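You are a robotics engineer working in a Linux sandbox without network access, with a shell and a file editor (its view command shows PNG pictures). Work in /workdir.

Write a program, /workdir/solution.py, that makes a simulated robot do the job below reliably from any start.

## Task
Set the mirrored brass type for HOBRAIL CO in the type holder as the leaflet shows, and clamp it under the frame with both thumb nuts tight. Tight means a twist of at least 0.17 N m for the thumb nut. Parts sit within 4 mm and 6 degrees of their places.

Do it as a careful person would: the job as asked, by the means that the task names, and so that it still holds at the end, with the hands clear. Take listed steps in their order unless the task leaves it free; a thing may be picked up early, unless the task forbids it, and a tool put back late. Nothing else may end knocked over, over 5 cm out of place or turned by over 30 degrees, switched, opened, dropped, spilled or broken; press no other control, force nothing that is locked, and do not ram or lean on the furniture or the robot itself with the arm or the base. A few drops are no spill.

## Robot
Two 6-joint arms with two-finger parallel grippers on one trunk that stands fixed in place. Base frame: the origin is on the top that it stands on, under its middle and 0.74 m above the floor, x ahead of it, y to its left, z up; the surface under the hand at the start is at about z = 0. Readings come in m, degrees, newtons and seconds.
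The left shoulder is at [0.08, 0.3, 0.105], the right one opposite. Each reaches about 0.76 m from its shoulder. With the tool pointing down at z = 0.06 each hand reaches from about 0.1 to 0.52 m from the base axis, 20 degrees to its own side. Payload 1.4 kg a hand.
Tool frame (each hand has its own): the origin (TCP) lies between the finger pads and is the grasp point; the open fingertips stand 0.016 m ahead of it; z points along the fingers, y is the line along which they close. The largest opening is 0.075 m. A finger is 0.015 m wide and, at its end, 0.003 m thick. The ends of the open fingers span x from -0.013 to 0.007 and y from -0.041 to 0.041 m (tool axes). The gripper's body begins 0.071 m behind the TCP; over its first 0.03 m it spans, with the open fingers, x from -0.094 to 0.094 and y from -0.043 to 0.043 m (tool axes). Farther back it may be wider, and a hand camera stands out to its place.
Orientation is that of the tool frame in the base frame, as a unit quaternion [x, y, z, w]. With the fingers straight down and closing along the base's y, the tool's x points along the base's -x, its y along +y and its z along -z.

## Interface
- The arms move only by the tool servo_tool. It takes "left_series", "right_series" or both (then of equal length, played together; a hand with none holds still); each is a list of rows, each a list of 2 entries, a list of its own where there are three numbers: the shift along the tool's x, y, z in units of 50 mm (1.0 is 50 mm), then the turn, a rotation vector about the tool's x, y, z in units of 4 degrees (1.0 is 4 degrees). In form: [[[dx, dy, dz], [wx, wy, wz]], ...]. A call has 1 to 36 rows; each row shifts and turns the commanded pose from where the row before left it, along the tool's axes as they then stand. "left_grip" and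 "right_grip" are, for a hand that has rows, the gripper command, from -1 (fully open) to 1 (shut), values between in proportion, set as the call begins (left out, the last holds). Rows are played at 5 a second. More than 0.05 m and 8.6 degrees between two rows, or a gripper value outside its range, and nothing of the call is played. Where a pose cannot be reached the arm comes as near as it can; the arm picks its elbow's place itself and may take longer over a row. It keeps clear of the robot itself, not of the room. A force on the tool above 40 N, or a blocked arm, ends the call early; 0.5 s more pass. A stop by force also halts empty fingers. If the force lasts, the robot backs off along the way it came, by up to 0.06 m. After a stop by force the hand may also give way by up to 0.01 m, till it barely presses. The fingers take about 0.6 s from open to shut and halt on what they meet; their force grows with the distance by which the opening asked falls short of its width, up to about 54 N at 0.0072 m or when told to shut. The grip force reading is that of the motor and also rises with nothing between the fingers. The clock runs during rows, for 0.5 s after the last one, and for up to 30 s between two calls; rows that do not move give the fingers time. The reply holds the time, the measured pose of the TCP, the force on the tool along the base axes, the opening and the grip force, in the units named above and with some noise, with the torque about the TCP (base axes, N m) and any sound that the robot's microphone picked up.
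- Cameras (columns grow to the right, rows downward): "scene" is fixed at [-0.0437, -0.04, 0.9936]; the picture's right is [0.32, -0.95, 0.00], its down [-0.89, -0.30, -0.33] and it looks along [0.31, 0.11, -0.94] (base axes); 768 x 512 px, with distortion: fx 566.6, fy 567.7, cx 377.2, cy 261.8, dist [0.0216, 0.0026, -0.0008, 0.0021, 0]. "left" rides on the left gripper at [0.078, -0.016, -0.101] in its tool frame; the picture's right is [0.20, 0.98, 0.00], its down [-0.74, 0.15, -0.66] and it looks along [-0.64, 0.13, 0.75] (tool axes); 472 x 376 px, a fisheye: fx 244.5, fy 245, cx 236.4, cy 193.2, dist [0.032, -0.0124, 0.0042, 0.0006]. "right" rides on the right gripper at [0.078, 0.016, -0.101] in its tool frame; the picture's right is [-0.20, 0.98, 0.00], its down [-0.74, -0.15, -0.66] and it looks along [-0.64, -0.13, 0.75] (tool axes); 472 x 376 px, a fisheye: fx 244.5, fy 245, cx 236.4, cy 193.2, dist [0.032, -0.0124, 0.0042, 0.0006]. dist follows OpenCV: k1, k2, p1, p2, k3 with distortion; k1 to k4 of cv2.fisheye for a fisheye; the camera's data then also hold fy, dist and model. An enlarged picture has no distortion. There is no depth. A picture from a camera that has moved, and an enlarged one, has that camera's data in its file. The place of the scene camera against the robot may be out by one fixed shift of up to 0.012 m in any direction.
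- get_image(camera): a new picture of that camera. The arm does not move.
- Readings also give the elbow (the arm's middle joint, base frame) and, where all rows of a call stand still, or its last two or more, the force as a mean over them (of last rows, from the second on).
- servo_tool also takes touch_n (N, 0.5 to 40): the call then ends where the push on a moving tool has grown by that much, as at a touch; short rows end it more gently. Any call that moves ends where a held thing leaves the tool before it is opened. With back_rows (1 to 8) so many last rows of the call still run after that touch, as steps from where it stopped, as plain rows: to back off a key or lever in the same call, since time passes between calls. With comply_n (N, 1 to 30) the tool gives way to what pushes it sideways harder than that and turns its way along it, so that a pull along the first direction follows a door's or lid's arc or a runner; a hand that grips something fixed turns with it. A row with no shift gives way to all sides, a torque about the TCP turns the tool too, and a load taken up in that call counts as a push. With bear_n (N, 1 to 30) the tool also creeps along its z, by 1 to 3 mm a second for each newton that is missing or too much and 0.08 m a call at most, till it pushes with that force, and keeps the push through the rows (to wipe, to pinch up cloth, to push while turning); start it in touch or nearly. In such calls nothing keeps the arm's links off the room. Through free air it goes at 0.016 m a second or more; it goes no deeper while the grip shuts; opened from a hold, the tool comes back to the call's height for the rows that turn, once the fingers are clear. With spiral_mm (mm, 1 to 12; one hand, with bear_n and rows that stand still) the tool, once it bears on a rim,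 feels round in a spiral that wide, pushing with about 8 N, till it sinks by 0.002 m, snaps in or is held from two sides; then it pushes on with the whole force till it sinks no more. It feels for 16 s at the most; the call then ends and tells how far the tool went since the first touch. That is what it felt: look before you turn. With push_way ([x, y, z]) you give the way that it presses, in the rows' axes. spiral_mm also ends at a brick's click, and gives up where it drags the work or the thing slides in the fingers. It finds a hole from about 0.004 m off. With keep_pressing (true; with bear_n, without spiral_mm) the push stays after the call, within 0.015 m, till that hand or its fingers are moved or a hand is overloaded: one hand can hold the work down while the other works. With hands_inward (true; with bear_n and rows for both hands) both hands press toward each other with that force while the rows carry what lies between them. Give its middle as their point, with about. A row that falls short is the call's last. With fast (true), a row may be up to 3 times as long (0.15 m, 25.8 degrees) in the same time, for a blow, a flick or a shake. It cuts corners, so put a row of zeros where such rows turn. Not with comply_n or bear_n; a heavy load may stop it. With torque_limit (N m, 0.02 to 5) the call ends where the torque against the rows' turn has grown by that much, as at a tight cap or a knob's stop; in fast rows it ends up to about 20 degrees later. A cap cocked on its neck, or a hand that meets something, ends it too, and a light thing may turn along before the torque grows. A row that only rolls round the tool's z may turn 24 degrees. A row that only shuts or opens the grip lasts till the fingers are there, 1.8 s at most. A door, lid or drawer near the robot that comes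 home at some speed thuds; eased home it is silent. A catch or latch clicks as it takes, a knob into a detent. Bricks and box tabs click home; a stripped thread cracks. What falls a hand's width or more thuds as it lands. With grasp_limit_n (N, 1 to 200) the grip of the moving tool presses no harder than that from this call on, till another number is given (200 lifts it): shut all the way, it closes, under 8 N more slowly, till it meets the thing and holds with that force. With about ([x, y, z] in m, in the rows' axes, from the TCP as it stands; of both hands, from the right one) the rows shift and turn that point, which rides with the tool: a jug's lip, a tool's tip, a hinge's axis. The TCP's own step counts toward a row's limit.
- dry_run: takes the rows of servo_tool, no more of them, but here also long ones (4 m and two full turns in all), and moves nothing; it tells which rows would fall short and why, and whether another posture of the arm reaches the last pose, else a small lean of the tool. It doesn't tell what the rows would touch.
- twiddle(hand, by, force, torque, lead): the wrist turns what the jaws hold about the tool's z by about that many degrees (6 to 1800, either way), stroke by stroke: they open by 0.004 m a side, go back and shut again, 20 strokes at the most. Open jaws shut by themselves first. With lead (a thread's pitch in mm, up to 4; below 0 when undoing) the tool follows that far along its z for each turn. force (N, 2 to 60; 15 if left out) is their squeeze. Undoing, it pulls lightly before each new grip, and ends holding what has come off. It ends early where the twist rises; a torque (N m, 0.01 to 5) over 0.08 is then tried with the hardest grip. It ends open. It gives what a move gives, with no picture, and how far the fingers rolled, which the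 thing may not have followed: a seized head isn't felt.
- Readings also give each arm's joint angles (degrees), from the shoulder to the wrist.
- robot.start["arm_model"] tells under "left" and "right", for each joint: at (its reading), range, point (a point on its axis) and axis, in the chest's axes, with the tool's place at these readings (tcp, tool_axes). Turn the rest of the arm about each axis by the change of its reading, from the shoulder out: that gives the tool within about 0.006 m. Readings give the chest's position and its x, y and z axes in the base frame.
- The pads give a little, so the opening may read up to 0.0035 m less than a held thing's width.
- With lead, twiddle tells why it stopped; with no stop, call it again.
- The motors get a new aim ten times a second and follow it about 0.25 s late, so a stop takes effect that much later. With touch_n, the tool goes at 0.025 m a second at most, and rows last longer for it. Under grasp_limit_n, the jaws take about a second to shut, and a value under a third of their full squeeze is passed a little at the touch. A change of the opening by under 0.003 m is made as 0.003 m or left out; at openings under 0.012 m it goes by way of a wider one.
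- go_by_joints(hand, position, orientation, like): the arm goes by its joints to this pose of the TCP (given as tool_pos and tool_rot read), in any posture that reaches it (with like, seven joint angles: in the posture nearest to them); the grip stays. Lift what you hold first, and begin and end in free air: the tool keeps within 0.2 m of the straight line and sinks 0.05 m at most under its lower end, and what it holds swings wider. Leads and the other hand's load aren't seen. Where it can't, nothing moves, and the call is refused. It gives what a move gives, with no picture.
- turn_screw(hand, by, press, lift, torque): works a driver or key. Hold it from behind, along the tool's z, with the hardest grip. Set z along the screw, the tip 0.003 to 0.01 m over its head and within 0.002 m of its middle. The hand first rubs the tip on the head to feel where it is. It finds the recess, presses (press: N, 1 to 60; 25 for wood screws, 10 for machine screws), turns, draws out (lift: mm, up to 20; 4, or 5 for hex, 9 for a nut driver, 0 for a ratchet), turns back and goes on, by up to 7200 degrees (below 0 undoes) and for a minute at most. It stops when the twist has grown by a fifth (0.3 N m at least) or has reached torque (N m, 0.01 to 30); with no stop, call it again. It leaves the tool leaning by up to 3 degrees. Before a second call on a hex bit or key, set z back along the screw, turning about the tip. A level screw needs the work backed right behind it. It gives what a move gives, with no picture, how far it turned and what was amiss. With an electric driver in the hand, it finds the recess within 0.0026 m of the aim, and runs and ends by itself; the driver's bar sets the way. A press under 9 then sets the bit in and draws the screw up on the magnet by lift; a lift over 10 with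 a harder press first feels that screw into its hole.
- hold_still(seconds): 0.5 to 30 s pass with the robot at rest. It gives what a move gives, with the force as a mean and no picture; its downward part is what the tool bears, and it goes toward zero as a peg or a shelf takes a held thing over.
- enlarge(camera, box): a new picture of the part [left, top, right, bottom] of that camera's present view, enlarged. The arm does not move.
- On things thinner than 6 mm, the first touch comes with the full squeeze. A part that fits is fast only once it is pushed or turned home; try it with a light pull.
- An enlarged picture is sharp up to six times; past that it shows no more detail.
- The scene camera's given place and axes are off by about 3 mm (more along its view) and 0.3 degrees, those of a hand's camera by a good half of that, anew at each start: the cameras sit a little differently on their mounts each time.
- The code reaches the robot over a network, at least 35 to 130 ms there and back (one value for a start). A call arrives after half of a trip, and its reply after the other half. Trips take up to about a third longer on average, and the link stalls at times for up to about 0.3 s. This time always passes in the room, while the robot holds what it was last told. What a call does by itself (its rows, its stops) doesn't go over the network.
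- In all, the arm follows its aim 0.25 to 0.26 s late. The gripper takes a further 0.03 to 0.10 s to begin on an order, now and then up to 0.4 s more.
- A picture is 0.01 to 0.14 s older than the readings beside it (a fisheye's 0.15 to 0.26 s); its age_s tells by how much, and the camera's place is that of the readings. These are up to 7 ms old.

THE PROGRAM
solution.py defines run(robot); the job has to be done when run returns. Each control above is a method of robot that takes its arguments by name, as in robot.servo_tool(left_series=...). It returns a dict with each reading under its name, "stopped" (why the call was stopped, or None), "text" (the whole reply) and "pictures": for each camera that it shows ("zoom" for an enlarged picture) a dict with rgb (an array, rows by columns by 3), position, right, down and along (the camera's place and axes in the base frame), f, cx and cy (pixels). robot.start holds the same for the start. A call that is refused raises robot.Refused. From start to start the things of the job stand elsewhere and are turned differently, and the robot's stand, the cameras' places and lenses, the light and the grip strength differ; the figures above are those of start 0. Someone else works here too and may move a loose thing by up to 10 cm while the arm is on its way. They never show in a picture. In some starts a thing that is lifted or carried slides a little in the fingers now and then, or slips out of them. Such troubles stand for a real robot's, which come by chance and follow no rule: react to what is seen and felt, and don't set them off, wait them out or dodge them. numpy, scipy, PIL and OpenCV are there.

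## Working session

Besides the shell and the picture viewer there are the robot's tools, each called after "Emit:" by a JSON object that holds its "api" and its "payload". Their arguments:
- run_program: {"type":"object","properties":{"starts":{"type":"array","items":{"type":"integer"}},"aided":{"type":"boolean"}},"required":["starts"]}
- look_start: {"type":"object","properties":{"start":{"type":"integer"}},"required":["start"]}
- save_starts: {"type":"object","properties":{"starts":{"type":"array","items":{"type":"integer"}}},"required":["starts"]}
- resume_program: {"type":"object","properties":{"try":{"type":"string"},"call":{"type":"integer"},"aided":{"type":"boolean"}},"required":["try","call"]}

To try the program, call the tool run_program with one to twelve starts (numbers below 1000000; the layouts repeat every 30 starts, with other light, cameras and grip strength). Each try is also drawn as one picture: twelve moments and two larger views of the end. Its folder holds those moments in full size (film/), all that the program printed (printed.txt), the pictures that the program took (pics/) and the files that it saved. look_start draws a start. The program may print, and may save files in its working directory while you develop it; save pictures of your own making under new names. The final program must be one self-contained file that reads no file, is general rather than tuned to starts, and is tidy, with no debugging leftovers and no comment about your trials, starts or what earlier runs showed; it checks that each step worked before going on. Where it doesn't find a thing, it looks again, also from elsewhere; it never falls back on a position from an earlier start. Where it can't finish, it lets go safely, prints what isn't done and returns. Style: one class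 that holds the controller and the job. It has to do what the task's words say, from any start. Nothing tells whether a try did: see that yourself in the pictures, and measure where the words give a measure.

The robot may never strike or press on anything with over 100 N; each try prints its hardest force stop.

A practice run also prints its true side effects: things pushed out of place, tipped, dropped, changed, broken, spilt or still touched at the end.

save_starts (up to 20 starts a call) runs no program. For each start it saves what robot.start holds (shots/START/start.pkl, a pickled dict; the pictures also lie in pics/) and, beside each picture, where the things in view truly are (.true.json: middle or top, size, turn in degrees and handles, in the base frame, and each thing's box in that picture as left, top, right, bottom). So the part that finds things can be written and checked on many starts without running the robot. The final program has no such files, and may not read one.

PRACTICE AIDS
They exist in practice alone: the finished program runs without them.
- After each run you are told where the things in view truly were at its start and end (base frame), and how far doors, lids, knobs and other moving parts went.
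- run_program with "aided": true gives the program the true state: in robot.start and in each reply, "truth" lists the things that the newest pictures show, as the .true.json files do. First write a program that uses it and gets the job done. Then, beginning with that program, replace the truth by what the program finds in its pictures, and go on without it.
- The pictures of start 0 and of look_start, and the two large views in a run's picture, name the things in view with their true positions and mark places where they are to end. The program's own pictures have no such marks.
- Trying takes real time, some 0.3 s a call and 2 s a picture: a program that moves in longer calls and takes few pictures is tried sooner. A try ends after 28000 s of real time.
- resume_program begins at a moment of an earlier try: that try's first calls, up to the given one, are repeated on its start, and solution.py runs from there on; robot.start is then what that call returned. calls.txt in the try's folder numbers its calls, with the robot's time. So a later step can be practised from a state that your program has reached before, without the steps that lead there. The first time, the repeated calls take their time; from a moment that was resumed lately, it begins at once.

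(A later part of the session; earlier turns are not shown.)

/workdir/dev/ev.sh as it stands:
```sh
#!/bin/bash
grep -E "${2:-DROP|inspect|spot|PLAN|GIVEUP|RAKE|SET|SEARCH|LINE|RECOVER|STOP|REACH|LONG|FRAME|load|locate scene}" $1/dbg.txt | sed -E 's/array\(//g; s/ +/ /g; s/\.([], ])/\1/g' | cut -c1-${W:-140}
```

Emit:
{"api": "run_program", "payload": {"starts": [45,46,104,108,67,64,75,76], "aided": true}}

```text
start 45: the program ran to its end; ended at 1336 s after 743 calls; force stops 0; side effects: none; picture: runs/063_start45/film.png
truly, at the start (base frame, m): type holder middle [0.261, 0.118, 0.03], turned -94.0 degrees; letter h block middle [0.311, -0.132, 0.024], turned 77.0 degrees; letter o block middle [0.228, 0.502, 0.024], turned -98.0 degrees; letter b block middle [0.404, -0.132, 0.024], turned -103.0 degrees; letter r block middle [0.422, 0.538, 0.024], turned 89.0 degrees; letter a block middle [0.223, 0.405, 0.024], turned 50.0 degrees; letter i block middle [0.328, -0.001, 0.024], turned 173.0 degrees; letter l block middle [0.402, 0.028, 0.024], turned -116.0 degrees; spacer block middle [0.29, 0.435, 0.024], turned -90.0 degrees; letter c block middle [0.276, -0.092, 0.024], turned 29.0 degrees; letter o block middle [0.464, 0.271, 0.024], turned -144.0 degrees; clamp frame middle [0.38, 0.19, 0.024], turned -90.0 degrees; thumb nut middle [0.455, 0.167, 0.02], turned -157.0 degrees; thumb nut middle [0.393, -0.027, 0.02], turned -47.0 degrees; type board middle [0.345, 0.19, 0.01], turned -90.0 degrees; blue t-shirt middle [0.282, -0.419, 0.032], its own corners (two of the hem, then the upper outer ends) [[0.361, -0.415, 0.001], [0.289, -0.423, 0.001], [0.233, -0.321, 0.001], [0.337, -0.496, 0.001]], the middle of its top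 edge [0.198, -0.397, 0.005], 20% lying open
truly, at the end (base frame, m): type holder middle [0.26, 0.118, 0.03], turned -93.0 degrees; letter h block middle [0.255, 0.041, 0.036], turned 87.0 degrees; letter o block middle [0.265, 0.194, 0.036], turned 87.0 degrees; letter b block middle [0.258, 0.078, 0.036], turned -93.0 degrees; letter r block middle [0.259, 0.094, 0.036], turned -93.0 degrees; letter a block middle [0.26, 0.113, 0.036], turned -93.0 degrees; letter i block middle [0.261, 0.13, 0.036], turned 87.0 degrees; letter l block middle [0.262, 0.143, 0.036], turned -93.0 degrees; spacer block middle [0.262, 0.157, 0.036], turned 87.0 degrees; letter c block middle [0.264, 0.173, 0.036], turned -93.0 degrees; letter o block middle [0.257, 0.06, 0.036], turned 87.0 degrees; clamp frame middle [0.26, 0.117, 0.038], turned -93.0 degrees; thumb nut middle [0.267, 0.233, 0.049], turned 141.0 degrees; thumb nut middle [0.253, 0.004, 0.049], turned -99.0 degrees; blue t-shirt middle [0.282, -0.419, 0.032], its own corners (two of the hem, then the upper outer ends) [[0.361, -0.415, 0.001], [0.289, -0.423, 0.001], [0.233, -0.321, 0.001], [0.337, -0.496, 0.001]], the middle of its top edge [0.198, -0.397, 0.005], 20% lying open; type board middle [0.345, 0.19, 0.01], turned -90.0 degrees
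[]

start 46: the program ran to its end; ended at 1698 s after 999 calls; force stops 0; side effects: none; picture: runs/063_start46/film.png
truly, at the start (base frame, m): type holder middle [0.141, -0.052, 0.03], turned 87.0 degrees; letter h block middle [0.147, -0.212, 0.024], turned -111.0 degrees; letter o block middle [0.169, 0.356, 0.024], turned 59.0 degrees; letter b block middle [0.382, -0.17, 0.024], turned 2.0 degrees; letter r block middle [0.29, 0.314, 0.024], turned -76.0 degrees; letter a block middle [0.188, 0.31, 0.024], turned -121.0 degrees; letter i block middle [0.432, -0.074, 0.024], turned -63.0 degrees; letter l block middle [0.331, -0.065, 0.024], turned 117.0 degrees; spacer block middle [0.24, 0.335, 0.024], turned -90.0 degrees; letter c block middle [0.274, -0.261, 0.024], turned 75.0 degrees; letter o block middle [0.398, 0.128, 0.024], turned 174.0 degrees; clamp frame middle [0.33, 0.09, 0.024], turned -90.0 degrees; thumb nut middle [0.418, 0.179, 0.02], turned -112.0 degrees; thumb nut middle [0.417, 0.052, 0.02], turned -55.0 degrees; type board middle [0.295, 0.09, 0.01], turned -90.0 degrees; type leaflet middle [0.573, 0.074, 0.133], turned -90.0 degrees
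truly, at the end (base frame, m): type holder middle [0.141, -0.052, 0.03], turned 86.0 degrees; letter h block middle [0.135, -0.13, 0.036], turned -94.0 degrees; letter o block middle [0.146, 0.023, 0.036], turned -94.0 degrees; letter b block middle [0.138, -0.093, 0.036], turned -94.0 degrees; letter r block middle [0.139, -0.076, 0.036], turned -94.0 degrees; letter a block middle [0.14, -0.057, 0.036], turned -94.0 degrees; letter i block middle [0.142, -0.04, 0.036], turned 86.0 degrees; letter l block middle [0.142, -0.027, 0.036], turned -94.0 degrees; spacer block middle [0.143, -0.013, 0.036], turned 86.0 degrees; letter c block middle [0.144, 0.003, 0.036], turned -94.0 degrees; letter o block middle [0.137, -0.111, 0.036], turned 86.0 degrees; clamp frame middle [0.14, -0.053, 0.038], turned -94.0 degrees; thumb nut middle [0.148, 0.062, 0.049], turned 91.0 degrees; thumb nut middle [0.133, -0.167, 0.049], turned 135.0 degrees; blue t-shirt middle [0.232, -0.519, 0.032], its own corners (two of the hem, then the upper outer ends) [[0.311, -0.515, 0.001], [0.239, -0.523, 0.001], [0.183, -0.421, 0.001], [0.287, -0.596, 0.001]], the middle of its top edge [0.148, -0.497, 0.005], 20% lying open
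[]

start 104: the program ran to its end; ended at 1578 s after 890 calls; force stops 0; side effects: none; picture: runs/063_start104/film.png
truly, at the start (base frame, m): type holder middle [0.211, 0.028, 0.03], turned 62.0 degrees; letter h block middle [0.281, -0.237, 0.024], turned 118.0 degrees; letter o block middle [0.255, 0.401, 0.024], turned -177.0 degrees; letter b block middle [0.354, -0.248, 0.024], turned -65.0 degrees; letter r block middle [0.384, 0.454, 0.024], turned -32.0 degrees; letter a block middle [0.248, 0.337, 0.024], turned 140.0 degrees; letter i block middle [0.386, -0.092, 0.024], turned -128.0 degrees; letter l block middle [0.471, 0.094, 0.024], turned 18.0 degrees; spacer block middle [0.144, 0.273, 0.007], turned 112.0 degrees; letter c block middle [0.201, -0.166, 0.024], turned 58.0 degrees; letter o block middle [0.43, 0.217, 0.024], turned 64.0 degrees; clamp frame middle [0.375, 0.093, 0.024], turned -91.0 degrees; thumb nut middle [0.365, 0.265, 0.02], turned 142.0 degrees; thumb nut middle [0.473, 0.048, 0.02], turned 31.0 degrees; type board middle [0.34, 0.094, 0.01], turned -91.0 degrees; blue t-shirt middle [0.282, -0.519, 0.032], its own corners (two of the hem, then the upper outer ends) [[0.361, -0.515, 0.001], [0.289, -0.523, 0.001], [0.233, -0.421, 0.001], [0.337, -0.596, 0.001]], the middle of its top edge [0.198, -0.497, 0.005], 20% lying open
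truly, at the end (base frame, m): type holder middle [0.211, 0.028, 0.03], turned 62.0 degrees; letter h block middle [0.175, -0.041, 0.036], turned -118.0 degrees; letter o block middle [0.246, 0.095, 0.036], turned 62.0 degrees; letter b block middle [0.192, -0.008, 0.036], turned -118.0 degrees; letter r block middle [0.2, 0.007, 0.036], turned -118.0 degrees; letter a block middle [0.209, 0.024, 0.036], turned -118.0 degrees; letter i block middle [0.216, 0.039, 0.036], turned -118.0 degrees; letter l block middle [0.223, 0.05, 0.036], turned -118.0 degrees; spacer block middle [0.229, 0.063, 0.036], turned 62.0 degrees; letter c block middle [0.236, 0.077, 0.036], turned -118.0 degrees; letter o block middle [0.184, -0.023, 0.036], turned 62.0 degrees; clamp frame middle [0.211, 0.027, 0.038], turned -118.0 degrees; thumb nut middle [0.265, 0.129, 0.049], turned -151.0 degrees; thumb nut middle [0.157, -0.073, 0.049], turned -45.0 degrees; blue t-shirt middle [0.282, -0.519, 0.032], its own corners (two of the hem, then the upper outer ends) [[0.361, -0.515, 0.001], [0.289, -0.523, 0.001], [0.233, -0.421, 0.001], [0.337, -0.596, 0.001]], the middle of its top edge [0.198, -0.497, 0.005], 20% lying open
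[]

start 108: the program ran to its end; ended at 1289 s after 734 calls; force stops 0; side effects: none; picture: runs/063_start108/film.png
truly, at the start (base frame, m): type holder middle [0.236, 0.117, 0.03], turned 90.0 degrees; letter h block middle [0.325, -0.237, 0.024], turned -13.0 degrees; letter o block middle [0.316, 0.438, 0.024], turned 35.0 degrees; letter b block middle [0.465, -0.207, 0.024], turned 84.0 degrees; letter r block middle [0.366, 0.399, 0.024], turned 83.0 degrees; letter a block middle [0.22, 0.333, 0.024], turned -79.0 degrees; letter i block middle [0.316, -0.124, 0.024], turned -169.0 degrees; letter l block middle [0.33, 0.189, 0.024], turned 38.0 degrees; spacer block middle [0.29, 0.335, 0.024], turned -90.0 degrees; letter c block middle [0.191, -0.168, 0.024], turned 178.0 degrees; letter o block middle [0.477, 0.218, 0.024], turned 8.0 degrees; clamp frame middle [0.38, 0.09, 0.024], turned -90.0 degrees; thumb nut middle [0.406, 0.246, 0.02], turned -80.0 degrees; thumb nut middle [0.436, 0.093, 0.02], turned -27.0 degrees; type board middle [0.345, 0.09, 0.01], turned -90.0 degrees; blue t-shirt middle [0.282, -0.519, 0.032], its own corners (two of the hem, then the upper outer ends) [[0.361, -0.515, 0.001], [0.289, -0.523, 0.001], [0.233, -0.421, 0.001], [0.337, -0.596, 0.001]], the middle of its top edge [0.198, -0.497, 0.005], 20% lying open
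truly, at the end (base frame, m): type holder middle [0.235, 0.117, 0.03], turned 90.0 degrees; letter h block middle [0.235, 0.039, 0.036], turned 90.0 degrees; letter o block middle [0.235, 0.192, 0.036], turned -90.0 degrees; letter b block middle [0.235, 0.076, 0.036], turned -90.0 degrees; letter r block middle [0.235, 0.092, 0.036], turned -90.0 degrees; letter a block middle [0.235, 0.112, 0.036], turned -90.0 degrees; letter i block middle [0.235, 0.129, 0.036], turned -90.0 degrees; letter l block middle [0.235, 0.142, 0.036], turned -90.0 degrees; spacer block middle [0.235, 0.155, 0.036], turned 90.0 degrees; letter c block middle [0.235, 0.172, 0.036], turned -90.0 degrees; letter o block middle [0.235, 0.058, 0.036], turned -90.0 degrees; clamp frame middle [0.235, 0.117, 0.038], turned -90.0 degrees; thumb nut middle [0.235, 0.231, 0.049], turned -2.0 degrees; thumb nut middle [0.235, 0.002, 0.049], turned -130.0 degrees; blue t-shirt middle [0.282, -0.519, 0.032], its own corners (two of the hem, then the upper outer ends) [[0.361, -0.515, 0.001], [0.289, -0.523, 0.001], [0.233, -0.421, 0.001], [0.337, -0.596, 0.001]], the middle of its top edge [0.198, -0.497, 0.005], 20% lying open
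[]

start 67: the program ran to its end; ended at 1810 s after 1045 calls; force stops 0; side effects: none; picture: runs/063_start67/film.png
truly, at the start (base frame, m): type holder middle [0.275, 0.04, 0.03], turned -90.0 degrees; letter h block middle [0.282, -0.355, 0.024], turned -123.0 degrees; letter o block middle [0.294, 0.43, 0.024], turned -50.0 degrees; letter b block middle [0.366, -0.282, 0.024], turned -178.0 degrees; letter r block middle [0.362, 0.375, 0.024], turned -96.0 degrees; letter a block middle [0.219, 0.246, 0.024], turned -166.0 degrees; letter i block middle [0.494, -0.078, 0.024], turned -43.0 degrees; letter l block middle [0.459, -0.115, 0.024], turned -114.0 degrees; spacer block middle [0.224, 0.282, 0.024], turned -89.0 degrees; letter c block middle [0.308, -0.267, 0.024], turned -124.0 degrees; letter o block middle [0.461, 0.034, 0.024], turned 138.0 degrees; clamp frame middle [0.38, 0.04, 0.024], turned -90.0 degrees; thumb nut middle [0.433, 0.096, 0.02], turned 19.0 degrees; thumb nut middle [0.461, -0.025, 0.02], turned 138.0 degrees; type board middle [0.345, 0.04, 0.01], turned -90.0 degrees; blue t-shirt middle [0.282, -0.569, 0.032], its own corners (two of the hem, then the upper outer ends) [[0.361, -0.565, 0.001], [0.289, -0.573, 0.001], [0.233, -0.471, 0.001], [0.337, -0.646, 0.001]], the middle of its top edge [0.198, -0.547, 0.005], 20% lying open
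truly, at the end (base frame, m): type holder middle [0.275, 0.04, 0.03], turned -90.0 degrees; letter h block middle [0.275, -0.038, 0.036], turned -90.0 degrees; letter o block middle [0.275, 0.116, 0.036], turned -90.0 degrees; letter b block middle [0.275, 0.0, 0.036], turned -90.0 degrees; letter r block middle [0.275, 0.016, 0.036], turned -90.0 degrees; letter a block middle [0.275, 0.035, 0.036], turned -90.0 degrees; letter i block middle [0.275, 0.052, 0.036], turned 90.0 degrees; letter l block middle [0.275, 0.065, 0.036], turned -90.0 degrees; spacer block middle [0.275, 0.079, 0.036], turned -89.0 degrees; letter c block middle [0.275, 0.096, 0.036], turned -90.0 degrees; letter o block middle [0.275, -0.018, 0.036], turned 90.0 degrees; clamp frame middle [0.274, 0.041, 0.038], turned -90.0 degrees; thumb nut middle [0.274, 0.155, 0.049], turned -51.0 degrees; thumb nut middle [0.275, -0.075, 0.049], turned 72.0 degrees; blue t-shirt middle [0.282, -0.569, 0.032], its own corners (two of the hem, then the upper outer ends) [[0.361, -0.565, 0.001], [0.289, -0.573, 0.001], [0.233, -0.471, 0.001], [0.337, -0.646, 0.001]], the middle of its top edge [0.198, -0.547, 0.005], 20% lying open
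[]

start 64: the program ran to its end; ended at 1414 s after 857 calls; force stops 0; side effects: none; picture: runs/063_start64/film.png
truly, at the start (base frame, m): type holder middle [0.276, 0.061, 0.03], turned 73.0 degrees; letter h block middle [0.293, -0.244, 0.024], turned -132.0 degrees; letter o block middle [0.243, 0.342, 0.024], turned 30.0 degrees; letter b block middle [0.34, -0.213, 0.024], turned 6.0 degrees; letter r block middle [0.382, 0.348, 0.024], turned 101.0 degrees; letter a block middle [0.29, 0.28, 0.024], turned -90.0 degrees; letter i block middle [0.475, -0.127, 0.024], turned 5.0 degrees; letter l block middle [0.389, -0.07, 0.024], turned 179.0 degrees; spacer block middle [0.203, 0.316, 0.024], turned 175.0 degrees; letter c block middle [0.252, -0.165, 0.024], turned -170.0 degrees; letter o block middle [0.474, 0.078, 0.024], turned -149.0 degrees; clamp frame middle [0.38, 0.09, 0.024], turned -90.0 degrees; thumb nut middle [0.478, 0.182, 0.02], turned 154.0 degrees; thumb nut middle [0.442, 0.004, 0.02], turned 20.0 degrees; type board middle [0.345, 0.09, 0.01], turned -90.0 degrees; blue t-shirt middle [0.282, -0.519, 0.032], its own corners (two of the hem, then the upper outer ends) [[0.361, -0.515, 0.001], [0.289, -0.523, 0.001], [0.233, -0.421, 0.001], [0.337, -0.596, 0.001]], the middle of its top edge [0.198, -0.497, 0.005], 20% lying open
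truly, at the end (base frame, m): type holder middle [0.276, 0.061, 0.03], turned 73.0 degrees; letter h block middle [0.253, -0.014, 0.036], turned -107.0 degrees; letter o block middle [0.298, 0.133, 0.036], turned -107.0 degrees; letter b block middle [0.264, 0.022, 0.036], turned -107.0 degrees; letter r block middle [0.269, 0.037, 0.036], turned -107.0 degrees; letter a block middle [0.274, 0.056, 0.036], turned -107.0 degrees; letter i block middle [0.279, 0.072, 0.036], turned 73.0 degrees; letter l block middle [0.283, 0.085, 0.036], turned -107.0 degrees; spacer block middle [0.287, 0.098, 0.036], turned -107.0 degrees; letter c block middle [0.292, 0.113, 0.036], turned -107.0 degrees; letter o block middle [0.259, 0.005, 0.036], turned 73.0 degrees; clamp frame middle [0.276, 0.06, 0.038], turned -107.0 degrees; thumb nut middle [0.309, 0.17, 0.049], turned -130.0 degrees; thumb nut middle [0.242, -0.049, 0.049], turned 92.0 degrees; blue t-shirt middle [0.282, -0.519, 0.032], its own corners (two of the hem, then the upper outer ends) [[0.361, -0.515, 0.001], [0.289, -0.523, 0.001], [0.233, -0.421, 0.001], [0.337, -0.596, 0.001]], the middle of its top edge [0.198, -0.497, 0.005], 20% lying open
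[]

start 75: the program ran to its end; ended at 1344 s after 776 calls; force stops 0; side effects: none; picture: runs/063_start75/film.png
truly, at the start (base frame, m): type holder middle [0.261, 0.118, 0.03], turned -94.0 degrees; letter h block middle [0.311, -0.132, 0.024], turned 77.0 degrees; letter o block middle [0.228, 0.502, 0.024], turned -98.0 degrees; letter b block middle [0.404, -0.132, 0.024], turned -103.0 degrees; letter r block middle [0.422, 0.538, 0.024], turned 89.0 degrees; letter a block middle [0.223, 0.405, 0.024], turned 50.0 degrees; letter i block middle [0.328, -0.001, 0.024], turned 173.0 degrees; letter l block middle [0.402, 0.028, 0.024], turned -116.0 degrees; spacer block middle [0.29, 0.435, 0.024], turned -90.0 degrees; letter c block middle [0.276, -0.092, 0.024], turned 29.0 degrees; letter o block middle [0.464, 0.271, 0.024], turned -144.0 degrees; clamp frame middle [0.38, 0.19, 0.024], turned -90.0 degrees; thumb nut middle [0.455, 0.167, 0.02], turned -157.0 degrees; thumb nut middle [0.393, -0.027, 0.02], turned -47.0 degrees; type board middle [0.345, 0.19, 0.01], turned -90.0 degrees; blue t-shirt middle [0.282, -0.419, 0.032], its own corners (two of the hem, then the upper outer ends) [[0.361, -0.415, 0.001], [0.289, -0.423, 0.001], [0.233, -0.321, 0.001], [0.337, -0.496, 0.001]], the middle of its top edge [0.198, -0.397, 0.005], 20% lying open
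truly, at the end (base frame, m): type holder middle [0.261, 0.118, 0.03], turned -93.0 degrees; letter h block middle [0.256, 0.041, 0.036], turned 87.0 degrees; letter o block middle [0.265, 0.194, 0.036], turned 87.0 degrees; letter b block middle [0.258, 0.078, 0.036], turned -93.0 degrees; letter r block middle [0.259, 0.094, 0.036], turned -93.0 degrees; letter a block middle [0.26, 0.114, 0.036], turned -93.0 degrees; letter i block middle [0.261, 0.13, 0.036], turned 87.0 degrees; letter l block middle [0.262, 0.144, 0.036], turned -93.0 degrees; spacer block middle [0.262, 0.157, 0.036], turned 87.0 degrees; letter c block middle [0.264, 0.173, 0.036], turned -93.0 degrees; letter o block middle [0.257, 0.06, 0.036], turned 87.0 degrees; clamp frame middle [0.261, 0.119, 0.038], turned -93.0 degrees; thumb nut middle [0.267, 0.233, 0.049], turned 146.0 degrees; thumb nut middle [0.254, 0.004, 0.049], turned -91.0 degrees; blue t-shirt middle [0.282, -0.419, 0.032], its own corners (two of the hem, then the upper outer ends) [[0.361, -0.415, 0.001], [0.289, -0.423, 0.001], [0.233, -0.321, 0.001], [0.337, -0.496, 0.001]], the middle of its top edge [0.198, -0.397, 0.005], 20% lying open; type board middle [0.345, 0.19, 0.01], turned -90.0 degrees
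[]

start 76: the program ran to its end; ended at 3329 s after 2029 calls; force stops 0; side effects: none; picture: runs/063_start76/film.png
truly, at the start (base frame, m): type holder middle [0.141, -0.052, 0.03], turned 87.0 degrees; letter h block middle [0.147, -0.212, 0.024], turned -111.0 degrees; letter o block middle [0.169, 0.356, 0.024], turned 59.0 degrees; letter b block middle [0.382, -0.17, 0.024], turned 2.0 degrees; letter r block middle [0.29, 0.314, 0.024], turned -76.0 degrees; letter a block middle [0.188, 0.31, 0.024], turned -121.0 degrees; letter i block middle [0.432, -0.074, 0.024], turned -63.0 degrees; letter l block middle [0.331, -0.065, 0.024], turned 117.0 degrees; spacer block middle [0.24, 0.335, 0.024], turned -90.0 degrees; letter c block middle [0.274, -0.261, 0.024], turned 75.0 degrees; letter o block middle [0.398, 0.128, 0.024], turned 174.0 degrees; clamp frame middle [0.33, 0.09, 0.024], turned -90.0 degrees; thumb nut middle [0.418, 0.179, 0.02], turned -112.0 degrees; thumb nut middle [0.417, 0.052, 0.02], turned -55.0 degrees; type board middle [0.295, 0.09, 0.01], turned -90.0 degrees; type leaflet middle [0.573, 0.074, 0.133], turned -90.0 degrees
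truly, at the end (base frame, m): type holder middle [0.11, -0.055, 0.025], turned 90.0 degrees; letter h block middle [0.108, -0.132, 0.031], turned 90.0 degrees; letter o block middle [0.108, 0.02, 0.031], turned -90.0 degrees; letter b block middle [0.108, -0.095, 0.031], turned -90.0 degrees; letter r block middle [0.108, -0.079, 0.031], turned -90.0 degrees; letter a block middle [0.108, -0.059, 0.031], turned -90.0 degrees; letter i block middle [0.108, -0.043, 0.031], turned 90.0 degrees; letter l block middle [0.108, -0.029, 0.031], turned -90.0 degrees; spacer block middle [0.108, -0.016, 0.03], turned 90.0 degrees; letter c block middle [0.108, 0.001, 0.031], turned -90.0 degrees; letter o block middle [0.108, -0.113, 0.031], turned 90.0 degrees; clamp frame middle [0.107, -0.055, 0.032], turned -90.0 degrees; thumb nut middle [0.104, -0.169, 0.045], turned -104.0 degrees; thumb nut middle [0.3, 0.403, 0.02], turned 128.0 degrees; blue t-shirt middle [0.232, -0.519, 0.032], its own corners (two of the hem, then the upper outer ends) [[0.311, -0.515, 0.001], [0.239, -0.523, 0.001], [0.183, -0.421, 0.001], [0.287, -0.596, 0.001]], the middle of its top edge [0.148, -0.497, 0.005], 20% lying open
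['right nut', 'left nut']
```

```bash
cd /workdir; grep -c "was blocked" runs/063_*/dbg.txt; W=150 dev/ev.sh runs/063_start76 "PLAN|SET|LINE|GIVEUP|RECOVER|DRAW|FRAME|NUT|STOP|REACH|LONG|SEARCH|REGAIN|SLID" | head -120
```

```text
runs/063_start104/dbg.txt:0
runs/063_start108/dbg.txt:0
runs/063_start45/dbg.txt:0
runs/063_start46/dbg.txt:0
runs/063_start64/dbg.txt:0
runs/063_start67/dbg.txt:0
runs/063_start75/dbg.txt:0
runs/063_start76/dbg.txt:0
[12 t=30] LONG holder True [150 -49 12]
[17 t=30] LONG frame True [339 93 20]
[60 t=130] SEARCH ['H', 'O', 'B', 'R', 'A', 'I', 'L', '_', 'C', 'O', 'nut', 'nut']
[110 t=229] SEARCHED True 132s [('H', (160, -212, 1)), ('O', (406, 134, 1)), ('B', (394, -169, 1)), ('R', (297, 321, 1)), ('A', (194, 317, 1)), ('I', 
[110 t=229] DRAW [0 0 0 0 0 0]
[110 t=229] PLAN H [ 160 -212 12] ('right', 0, [ 0 , 0.26, -0.97]), ([ 298, -192, 12]), [0, 0, 1]))) 8.0s
[129 t=266] PLAN H [ 299 -194 12] ('right', 1, [ 0, 0, -1]), None) 0.2s
[170 t=310] SET H right True
[172 t=311] LINE True H 0.2,0.4(1.1)
[172 t=311] PLAN O [406 134 12] ('left', 1, [ 0, 0, -1]), None) 0.1s
[176 t=324] GIVEUP left O w 32.2
[178 t=328] SEARCH ['O']
[181 t=331] SEARCHED True 2s [('O', (385, 112, 1)), ('B', (394, -169, 1)), ('R', (297, 321, 1)), ('A', (194, 317, 1)), ('I', (443, -73, 1)), ('L', (34
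[181 t=331] PLAN O [385 112 12] ('left', 1, [ 0, 0, -1]), None) 0.1s
[224 t=376] SET O left True
[226 t=377] LINE True H 0.2,-0.4(0.1) O 0.3,-0.3(0.8)
[226 t=377] PLAN B [ 394 -169 12] ('right', 1, [ 0, 0, -1]), ([ 298, -192, 12]), [0, 0, 1]))) 3.6s
[246 t=418] PLAN B [ 299 -193 12] ('right', 1, [ 0, 0, -1]), None) 0.0s
[275 t=462] SET B right True
[277 t=463] LINE True H 0.2,-0.3(0.1) O 0.3,-0.4(-0.2) B 0.3,-0.5(0.8)
[277 t=463] PLAN R [297 321 12] ('left', 1, [ 0, 0, -1]), None) 0.0s
[309 t=512] SET R left True
[311 t=514] LINE True H 0.2,-0.4(0.1) O 0.3,-0.5(-0.2) B 0.3,-0.5(0.8) R 0.3,-0.3(0.7)
[311 t=514] PLAN A [194 317 12] ('left', 1, [ 0, 0, -1]), ([297, 408, 12]), [0, 0, 1]))) 3.6s
[336 t=553] PLAN A [297 408 12] ('left', 1, [ 0, 0, -1]), None) 0.0s
[374 t=603] SET A left True
[376 t=605] LINE True H 0.2,-0.5(0.1) O 0.3,-0.6(-0.2) B 0.3,-0.6(-0.2) R 0.3,-0.4(0.7) A 0.4,-0.4(1.4)
[376 t=605] PLAN I [443 -73 12] ('right', 1, [-0.26, 0 , -0.97]), None) 0.1s
[413 t=664] SET I right True
[415 t=666] LINE True H 0.2,-0.6(0.1) O 0.3,-0.6(-0.2) B 0.3,-0.6(-0.2) R 0.3,-0.3(0.7) A 0.4,-0.4(0.4) I 0.4,-0.6(0.4)
[415 t=666] PLAN L [342 -63 12] ('right', 1, [ 0, 0, -1]), None) 0.0s
[449 t=717] SET L right True
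[451 t=718] LINE True H 0.2,-0.6(0.1) O 0.3,0.5(-0.2) B 0.3,0.6(-0.2) R 0.3,0.8(-0.3) A 0.4,0.4(0.4) I 0.4,0.4(0.4) L 0.5,0.1(0.4)
[451 t=718] PLAN _ [247 342 12] ('left', 1, [ 0, 0, -1]), None) 0.1s
[486 t=772] SET _ left True
[488 t=773] LINE True H 0.2,-0.7(0.1) O 0.3,-0.9(-0.2) B 0.3,-0.8(-0.2) R 0.3,-0.6(-0.3) A 0.4,-0.6(0.4) I 0.4,-0.6(0.4) L 0.5,-0.7(0.4) _ 0.5,-0.7(1.
[488 t=773] PLAN C [ 284 -260 12] ('right', 1, [ 0, 0, -1]), None) 0.0s
[521 t=831] SET C right True
[523 t=832] LINE True H 0.2,-0.7(0.1) O 0.3,-0.9(-0.2) B 0.3,-0.7(-0.2) R 0.3,-0.4(-0.3) A 0.4,-0.5(0.4) I 0.4,-0.6(0.4) L 0.5,-0.6(0.4) _ 0.5,-0.6(-0
[523 t=832] PLAN O [174 363 12] ('left', 0, [ 0 , -0.26, -0.97]), ([297, 408, 12]), [0, 0, 1]))) 5.1s
[534 t=860] STOP servo_tool stopped in row 6 (left hand): the held thing left the tool; the commanded pose is now the measured one
[534 t=860] GIVEUP left O w 0.0
[536 t=863] SEARCH ['O']
[539 t=866] SEARCHED True 1s [('O', (192, 361, 1)), ('nut', (424, 58, 1)), ('nut', (425, 186, 1))]
[539 t=866] PLAN O [192 361 12] ('left', 1, [-0.26, 0 , -0.97]), None) 0.1s
[572 t=910] SET O left True
[574 t=911] LINE True H 0.2,-0.7(0.1) O 0.3,-0.9(-0.2) B 0.3,-0.7(-0.2) R 0.3,-0.4(-0.3) A 0.4,-0.6(0.4) I 0.4,-0.8(-0.6) L 0.5,-0.8(0.4) _ 0.5,-0.7(-
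[574 t=911] PLAN frame [339 93 20] ('left', 1, [ 0, 0, -1]), None) 0.1s
[612 t=948] FRAME True
[612 t=948] PLAN nut [424 58 12] ('left', 1, [ 0, 0, -1]), ([238, 2, 12]), [0, 0, 1]))) 10.2s
[630 t=976] STOP servo_tool stopped in row 6 (left hand): the held thing left the tool; the commanded pose is now the measured one
[631 t=976] GIVEUP left nut w 18.1
[635 t=985] SEARCH ['nut']
[663 t=1018] SEARCHED True 21s [('nut', (426, 59, 1)), ('nut', (425, 186, 1))]
[663 t=1018] PLAN nut [426 59 12] ('left', 1, [ 0, 0, -1]), ([238, 2, 12]), [0, 0, 1]))) 12.5s
[687 t=1056] PLAN nut [238 3 12] ('right', 1, [ 0, 0, -1]), None) 3.1s
[711 t=1092] STOP servo_tool stopped in row 5 (right hand): the held thing left the tool; the commanded pose is now the measured one
[711 t=1092] NUT start False []
[711 t=1092] GIVEUP right nut w 0.4
[714 t=1095] PLAN nut [425 186 12] ('left', 1, [ 0, 0, -1]), ([238, 2, 12]), [0, 0, 1]))) 11.9s
[734 t=1142] PLAN nut [237 3 12] ('right', 1, [ 0, 0, -1]), None) 2.3s
[769 t=1193] NUT start True [([-115.1, -1.0, 35.5], -18.0, 0)]
[911 t=1436] LONG holder False False
[912 t=1449] REGAIN False
[944 t=1497] LONG holder False False
[945 t=1505] REGAIN False
[948 t=1509] NUT False [([-114.0, 6.0, 25.5], -104.0, 16)]
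[948 t=1509] RECOVER
[972 t=1528] LONG holder False False
[1106 t=1809] LONG holder False False
[1107 t=1814] REGAIN False
[1138 t=1850] LONG holder False False
[1139 t=1865] REGAIN False
[1142 t=1869] NUT False [([-114.0, 6.0, 25.5], -104.0, 16)]
[1142 t=1869] RECOVER
[1165 t=1887] LONG holder False False
[1301 t=2158] LONG holder False False
[1302 t=2164] REGAIN False
[1335 t=2210] LONG holder False False
[1336 t=2218] REGAIN False
[1339 t=2222] NUT False [([-114.0, 6.0, 25.5], -104.0, 16)]
[1339 t=2222] SEARCH ['nut']
[1343 t=2232] SEARCHED True 3s [('nut', (205, 9, 1))]
[1343 t=2232] PLAN nut [205 9 12] ('left', 1, [-0, -0, -1]), None) 1.0s
[1385 t=2278] LONG holder False False
[1385 t=2278] NUT start False [([-114.0, 6.0, 25.5], -104.0, 16), ([533.0, -60.0, 118.5], 133.0, 164)]
[1385 t=2278] GIVEUP left nut w 22.5
[1392 t=2294] PLAN nut [297 407 12] ('left', 1, [-0, -0, -1]), None) 0.5s
[1434 t=2339] LONG holder False False
[1434 t=2339] NUT start False [([-114.0, 6.0, 25.5], -104.0, 16), ([529.0, -63.0, 113.5], 132.0, 159)]
[1434 t=2339] GIVEUP left nut w 22.6
[1441 t=2357] PLAN nut [301 407 12] ('left', 1, [-0, -0, -1]), None) 0.5s
[1483 t=2410] LONG holder False False
[1483 t=2410] NUT start False [([-114.0, 6.0, 25.5], -104.0, 16), ([526.0, -62.0, 112.5], -50.0, 159)]
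[1483 t=2410] GIVEUP left nut w 22.7
[1490 t=2424] NUT False [([-114.0, 6.0, 25.5], -104.0, 16)]
[1490 t=2424] RECOVER
[1515 t=2446] LONG holder False False
[1620 t=2676] SEARCH ['nut']
[1624 t=2687] SEARCHED True 4s [('nut', (298, 402, 1))]
[1624 t=2687] PLAN nut [298 402 12] ('left', 1, [-0, -0, -1]), None) 0.5s
[1663 t=2730] LONG holder False False
[1663 t=2730] NUT start False [([-114.0, 6.0, 25.5], -104.0, 16), ([530.0, -64.0, 121.5], 121.0, 164)]
[1663 t=2730] GIVEUP left nut w 23.1
[1670 t=2751] PLAN nut [297 408 12] ('left', 1, [-0, -0, -1]), None) 0.6s
[1718 t=2809] LONG holder False False
[1718 t=2809] NUT start False [([-114.0, 6.0, 25.5], -104.0, 16), ([531.0, -66.0, 120.5], -124.0, 163)]
[1718 t=2809] GIVEUP left nut w 22.7
[1725 t=2821] PLAN nut [298 408 12] ('left', 1, [-0, -0, -1]), None) 0.6s
[1744 t=2844] STOP servo_tool stopped in row 8 (left hand): the held thing left the tool; the commanded pose is now the measured one
[1744 t=2844] NUT start False [([-114.0, 6.0, 25.5], -104.0, 16)]
[1744 t=2844] GIVEUP left nut w 0.0
[1747 t=2847] NUT False [([-114.0, 6.0, 25.5], -104.0, 16)]
[1747 t=2847] RECOVER
[1772 t=2873] LONG holder False False
[1878 t=3118] SEARCH ['nut']
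[1882 t=3130] SEARCHED True 3s [('nut', (358, 394, 1))]
[1882 t=3130] PLAN nut [358 394 12] ('left', 1, [-0, -0, -1]), None) 0.6s
[1927 t=3185] LONG holder False False
[1927 t=3185] NUT start False [([-114.0, 6.0, 25.5], -104.0, 16), ([535.0, -67.0, 119.5], -17.0, 163)]
```

```bash
cd /workdir && cat src/f_job.py; cat src/g_nuts.py
```

```text
    # ---- Working in the holder ----

    def see_holder(self, hand, margin=10, learn=False, bare=False):
        """A fit of the holder, bare or with what is set in it, through this hand's camera; None if it is not where it was."""
        holder = self.holder
        shape, members = (holder.shape, [holder]) if bare else self.assembly(holder)
        view = self.shoot(hand, self.around(hand, holder, holder.pose, margin))
        if view and self.arms[hand].load is not None and not self.check_load(hand, view):
            return None
        found = view and self.best_fit(view, shape, holder.pose, self.view_spread(view, holder.pose, 1 + learn, 0.3),
                                       view.blockers + self.obstacles(*members), [self.arms[hand].holder_seen])
        if not found or found.score < 0.42 or found.strain > 7:
            return None
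        if learn:
            found.pose = self.absorb(found)
            holder.pose = self.levelled(found.pose, BOARD_TOP)
        self.arms[hand].holder_seen = found.pose
        return found

    def approach(self, hand, goal, margin):
        """Carries the held part to a pose in the holder's frame; tells whether the part and the holder then show."""
        arm = self.arms[hand]
        for _ in range(2):
            self.travel(hand, self.holder.pose @ goal @ arm.grasp, 100 if arm.load.shape.small else 115)
            if not self.check_load(hand):
                return False
            if self.see_holder(hand, margin, learn=arm.load.shape.small):
                return True
            if not self.find_long(self.holder):
                return False
            self.make_way(hand)
        return False

    def held_in(self, hand, frame):
        """The pose of the held part in another pose's frame."""
        return inverse(frame) @ self.tool(hand) @ inverse(self.arms[hand].grasp)

    def align(self, hand, goal, tolerance, tries=5):
        """Brings the held part to a pose in the holder's frame; returns the holder's pose as last seen."""
        for attempt in range(tries):
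            found = self.see_holder(hand)
            if not found:
                return None
            if attempt == tries - 1 or (abs(difference(goal, self.held_in(hand, found.pose))) < tolerance).all():
                return found.pose
            self.move(hand, found.pose @ goal @ self.arms[hand].grasp, step=8)

    def lead(self, hand, holder, *goals, **options):
        """Leads the held part through poses in the holder's frame; returns its pose there as then seen."""
        self.move(hand, *[holder @ goal @ self.arms[hand].grasp for goal in goals], step=2.5, **options)
        found = self.see_holder(hand)
        return self.held_in(hand, found.pose) if found else None

    def line_end(self):
        """Where the set line ends, and where it would end without gaps."""
        done = [block for block in self.blocks if block.seat is not None]
        packed = sum(block.shape.width for block in done) - SLOT_SIZE[0] / 2
        return max(packed, done[-1].seat[0, 3] + done[-1].shape.width / 2) if done else packed, packed

    @staticmethod
    def in_slot(x, y=0.0, z=SLOT_FLOOR, roll=0.0, pitch=0.0):
        """A block's pose in the holder's frame."""
        return pose([x, y, z], rotation([roll, pitch, 0]) @ rotation([0, 0, 180]))

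    def tip_in(self, hand, start, entry, side):
        """Tips the held block into the slot, one edge first; returns the holder's pose if the block got in."""
        at, rim, roll, offset, pitch = self.in_slot, HOLDER_SIZE[2], 12 * side, 3 * side, 2 * (entry != start)
        holder = self.align(hand, at(start, offset, 29, roll), [2.5, 1.3, 2, 2, 2, 1])
        if holder is None:
            return None
        low = rim - 1.5
        now = self.lead(hand, holder, at(entry, offset, 28.5, roll, pitch), at(entry, offset, low, roll, pitch))
        while now is not None and now[2, 3] > rim - 0.3 and low > rim - 6:
            low -= 2
            now = self.lead(hand, holder, at(entry, offset, low, roll, pitch), onward=True)
        across = at(entry, -9 * side, low - 1, roll, pitch)
        now = self.lead(hand, holder, across, across, at(entry, -8 * side, low - 6, roll * 0.8, pitch),
                        at(entry, -3 * side, low - 9, 0, 2), at(entry, 0, low - 12, 0, 2), onward=True)
        if now is not None and now[2, 3] > rim - 4 and abs(now[1, 3]) < 1.5:
            shake = [at(start + x, y, low - 15, 0, 2) for x, y in ((0, 4), (2, 0), (0, -4), (-2, 0), (0, 0))]
            now = self.lead(hand, holder, *shake, onward=True)
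        if now is not None and now[2, 3] < rim - 3 and abs(now[1, 3]) < 1.8:
            return holder
        self.move(hand, holder @ at(start, 0, 38) @ self.arms[hand].grasp, step=5, onward=True)
        return None

    def set_block(self, hand, block, attempt):
        """Puts the held block in the slot and slides it against the line."""
        arm, half, at = self.arms[hand], block.shape.width / 2, self.in_slot
        end, packed = self.line_end()
        home, tight = packed + half, SLOT_SIZE[0] / 2 - end - 2 * half < 14
        start = end + half + (5 if tight else 8)

        def ease(side):
            return min(7, self.solve(hand, self.holder.pose @ at(home, 0, HOLDER_SIZE[2], 12 * side) @ arm.grasp)[1])

        side = max((1, -1) if attempt % 2 else (-1, 1), key=ease)
        if not self.approach(hand, at(start, 3 * side, 60, 12 * side), 60):
            return False
        if not 11 < carry(arm.grasp, TIP)[2] < 21 or arm.grasp[2, 2] > -0.75:
            return False
        self.move(hand, self.holder.pose @ at(start, 3 * side, 44, 12 * side) @ arm.grasp, step=8)
        if self.align(hand, at(start, 3 * side, 43, 12 * side), [2.5, 2.5, 4, 2, 2, 1.5]) is None:
            return False
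        holder = self.tip_in(hand, start, home - 5 if tight else start, side)
        if holder is None:
            return False
        height, before = SLOT_FLOOR + 4.5, np.inf
        for push in (8, 12, 16, 20):
            now = self.lead(hand, holder, at(home - push, 0, height, 0, 3), onward=True)
            if now is None or now[0, 3] < home + 1.3 or now[0, 3] > before - 0.5:
                break
            height, before = height + np.clip(SLOT_FLOOR + 4.5 - now[2, 3], -3, 2), now[0, 3]
        now = self.lead(hand, holder, *[at(home - push - 3, 0, SLOT_FLOOR - depth, 0, 3) for depth in (5, 1)], onward=True)
        if now is None or now[2, 3] > SLOT_FLOOR + 7.5 or abs(now[1, 3]) > 1.8 or now[0, 3] > end + half + 10:
            self.move(hand, holder @ at(start, 0, 45) @ arm.grasp, step=5, onward=True)
            return False
        block.seat = at(end + half)
        self.release(hand, HEAD_DEPTH)
        return True

    def measure_line(self, hand):
        """Measures how the set blocks stand, as far as they show from where the hand is; tells whether the newest does."""
        seen = self.see_holder(hand, 130, learn=True, bare=True) or self.see_holder(hand, 130, learn=True)
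        if not seen:
            return False
        line, view = [block for block in self.blocks if block.seat is not None], seen.view
        widths = np.array([block.shape.width + 0.04 for block in line])
        homes = np.cumsum(widths) - widths / 2 + 0.2 - SLOT_SIZE[0] / 2
        slacks, shows = [], False
        for block, home in zip(line, homes):
            slack, occluders = block.seat[0, 3] - home, view.blockers + self.obstacles(*line)
            occluders += [planes for other in line if other is not block for planes in placed(other.shape.solids, seen.pose @ other.seat)]
            guesses = [seen.pose @ self.in_slot(home + offset) for offset in np.arange(0, slack + (14 if block is line[-1] else 3), 3.5)]
            fits = [self.fit(view, block.shape, guess, spread_along(guess, [2, 0.6, 0.2, 0.2, 0.2, 1.5]), occluders) for guess in guesses]
            found = max((found for found in fits if found and found.share > 0.25), key=self.judge, default=None)
            shows = found is not None and self.judge(found) > 0.55
            if shows:
                where = inverse(seen.pose) @ found.pose
                slack, block.seat = where[0, 3] - home, pose([*where[:2, 3], SLOT_FLOOR], [0, 0, heading(where[:3, 0])])
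            slacks.append(slack)
        # No block stands farther from its place than the one after it, and hairline gaps are none.
        gaps = np.diff(np.minimum.accumulate(slacks[::-1])[::-1].clip(0), prepend=0)
        for block, x in zip(line, homes + np.cumsum(gaps * (gaps > 1.3))):
            block.seat[0, 3] = x
        return shows

    def check_line(self, hand, newest):
        """Looks, from elsewhere if need be, whether the newest block stands in the line."""
        self.shift(hand, [0, 0, 40], **{hand + "_grip": -1})
        for _ in range(3):
            if self.measure_line(hand):
                return True
            views = list(self.vantages(hand, self.whereabouts(newest)[:3, 3], (125,), 12))
            if views:
                self.travel(hand, views[self.random.integers(len(views))], 120)
        self.lose(newest, self.whereabouts(newest)[:3, 3])
        newest.seat = None
        return False

    def set_frame(self, hand):
        """Lowers the held frame over the studs and the type, circling lightly wherever it sits on them."""
        arm, seat = self.arms[hand], HOLDER_SIZE[2]

        def at(z, offset=(0, 0), yaw=0.0):
            return pose([*offset, z], [0, 0, yaw])

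        if not self.approach(hand, at(62), 10) or self.align(hand, at(48), [2, 2, 3, 1, 1, 0.6]) is None:
            return False
        for attempt in range(12):
            offset = self.random.normal(0, 0.8, 2) * (attempt > 2)
            holder = self.align(hand, at(40.5, offset), [0.7, 0.6, 1.5, 1, 0.6, 0.25], 6)
            now = holder if holder is None else self.lead(hand, holder, at(31, offset))
            if now is not None and now[2, 3] > STUD_TOP - 2.5:
                circling = [at(31, offset + 5 * np.array([np.cos(angle), np.sin(angle)]), 0.7 * np.sin(2.5 * angle))
                            for angle in np.linspace(0, 4 * np.pi, 17)]
                now = self.lead(hand, holder, *circling, at(31, offset), at(27, offset), onward=True)
            if now is None:
                return False
            if now[2, 3] < STUD_TOP - 2.5:
                now = self.lead(hand, holder, at(seat - 4, offset), onward=True)
                if now is not None and now[2, 3] < seat + 6.5:
                    self.frame.seat = at(seat)
                    self.release(hand, FRAME_SIZE[1])
                    return True
            self.move(hand, holder @ at(42, offset) @ arm.grasp, step=4, onward=True)
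            self.check_load(hand)
        return False

    # ---- The nuts ----

    def swing(self, hand, x):
        """The widest run of falling yaws through which the hand can turn a nut all the way down the stud at x."""
        runs, last = [], None
        for yaw in np.arange(720, 0, -7.5):
            target = self.holder.pose @ pose([x, 0, FRAME_TOP - 4], [0, 0, yaw]) @ self.arms[hand].grasp
            joints = self.solve(hand, target)[0] if self.feasible(hand, target, 40, 8) else None
            if joints is not None:
                if last is None or abs(joints - last).max() > 40:
                    runs.append([])
                runs[-1].append(yaw)
            last = joints
        return max(runs, key=len, default=[])

    def twist(self, hand, holder, centre, yaws, **options):
        """Turns the hand about a nut's axis from the first yaw through the others; returns how far it got."""
        arm, before = self.arms[hand], self.joints(hand)
        first, *targets = [holder @ pose(centre, [0, 0, yaw]) @ arm.grasp for yaw in yaws]
        arm.aim = self.forward(hand, self.closest(hand, first, 2.5))[0]
        self.move(hand, *targets, onward=True, **options)
        return abs((self.joints(hand) - before) @ self.forward(hand, before)[1][5])

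    def start_nut(self, hand, nut, x):
        """Sets the held nut on a stud and gives it a first turn; tells whether it then holds against a light pull."""
        yaws = self.swing(hand, x)
        for attempt in range(5 if len(yaws) > 6 else 0):
            centre = np.r_[self.random.normal([x, 0], 0.8 * (attempt > 1)), STUD_TOP + 4]
            goal = pose(centre, [0, 0, yaws[0]])
            if not self.approach(hand, pose([0, 0, 20]) @ goal, 40):
                return False
            holder = self.align(hand, pose([0, 0, 8]) @ goal, [2, 2, 3, 1, 1, 8])
            holder = holder if holder is None else self.align(hand, goal, [0.7, 0.7, 1.3, 1, 1, 8], 7)
            if holder is None:
                return False
            self.play(hand, [STILL] * 8, bear_n=3)
            turned = self.twist(hand, holder, centre, yaws, bear_n=3)
            before = self.tool(hand)[2, 3]
            self.shift(hand, [0, 0, 10], step=3)
            if self.tool(hand)[2, 3] - before < 2.5 and self.opening(hand) > 6:
                self.shift(hand, [0, 0, -7], step=3)
                nut.turned = turned
                return True
        return False

    def on_stud(self, hand, nut, x):
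        """Looks whether a nut that the fingers have lost is on its stud after all."""
        guess = self.holder.pose @ pose([x, 0, STUD_TOP - 3])
        view = self.shoot(hand, self.around(hand, nut, guess, 20))
        found = view and self.best_fit(view, nut.shape, guess, self.view_spread(view, guess, 2, 1, askew=True), view.blockers)
        return bool(found) and found.share > 0.5 and found.strain < 5 and found.pose[2, 2] > 0.98 and self.judge(found) > 0.7

    def regain(self, hand):
        """Lifts the hand and finds the holder anew."""
        self.shift(hand, [0, 0, 50], step=10)
        if self.look_at(hand, self.holder, 5, 3) is not None:
            self.holder.pose = self.levelled(self.holder.pose, BOARD_TOP)
            return True
        found = self.find_long(self.holder)
        self.make_way(hand)
        return found

    def tighten(self, hand, nut, x):
        """Runs a started nut down stroke by stroke, then twists it until it has twice withstood the torque."""
        arm, snug, held, torque, faults = self.arms[hand], False, 0, 0.28, 0
        on_nut, arm.load, arm.grasp = arm.load is nut, None, nut.shape.grasps[0].pose
        for _ in range(50):
            nut.seat = pose([x, 0, max(FRAME_TOP, STUD_TOP - 0.5 - nut.turned / 360 * PITCH)])
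            centre = nut.seat[:3, 3] + [0, 0, 1]
            self.grip(hand, nut.shape.width + 16)
            yaws = self.swing(hand, x)
            if not yaws or faults > 6:
                return False
            stroke = [self.holder.pose @ pose(centre, [0, 0, yaw]) @ arm.grasp for yaw in yaws]
            here = int(np.argmin(abs(wrapped(np.array(yaws) - heading(self.held_in(hand, self.holder.pose)[:3, 0])))))
            first = min(here, len(yaws) // 3) if snug else 0
            if on_nut:
                self.move(hand, *stroke[first:here + 1][::-1])
            else:
                first = self.random.integers(len(yaws) // 2 + 1)
                self.travel(hand, pose([0, 0, 25]) @ stroke[first])
                self.align(hand, pose(centre + [0, 0, 20], [0, 0, yaws[first]]), [2, 2, 3, 2, 2, 10])
            goal = pose(centre, [0, 0, yaws[first]])
            holder = self.align(hand, goal, [2, 2, 1.6, 2, 2, 10])
            on_nut = holder is not None and (abs(difference(goal, self.held_in(hand, holder))) < [5, 5, 5, 8, 8, 30]).all()
            if not on_nut:
                faults += 1 if self.regain(hand) else 4
            elif snug:
                reply = self.call("twiddle", hand=hand, by=60, force=60, torque=torque)
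                held = held + 1 if "torque" in (reply["stopped"] or "") else 0
                if held == 2:
                    return True
                torque = max(0.21, torque - 0.02 * (held == 0))
            else:
                self.grip(hand, 0, grasp_limit_n=40)
                if abs(self.opening(hand) + 1 - nut.shape.width) < 2.5:
                    manner = {"torque_limit": 0.12} if nut.turned else {"bear_n": 3}
                    nut.turned += self.twist(hand, holder, centre, yaws[first:], **manner)
                    snug = nut.turned > (1700 if self.state["stopped"] else 2600)
                elif self.opening(hand) < 9:
                    self.grip(hand, nut.shape.width + 16)
                    self.regain(hand)
                    on_nut, faults = False, faults + 1
                    if not self.on_stud(hand, nut, x):
                        self.lose(nut, self.whereabouts(nut)[:3, 3])
                        nut.seat, nut.hand, nut.turned = None, None, 0.0
                        return False
        return False
```

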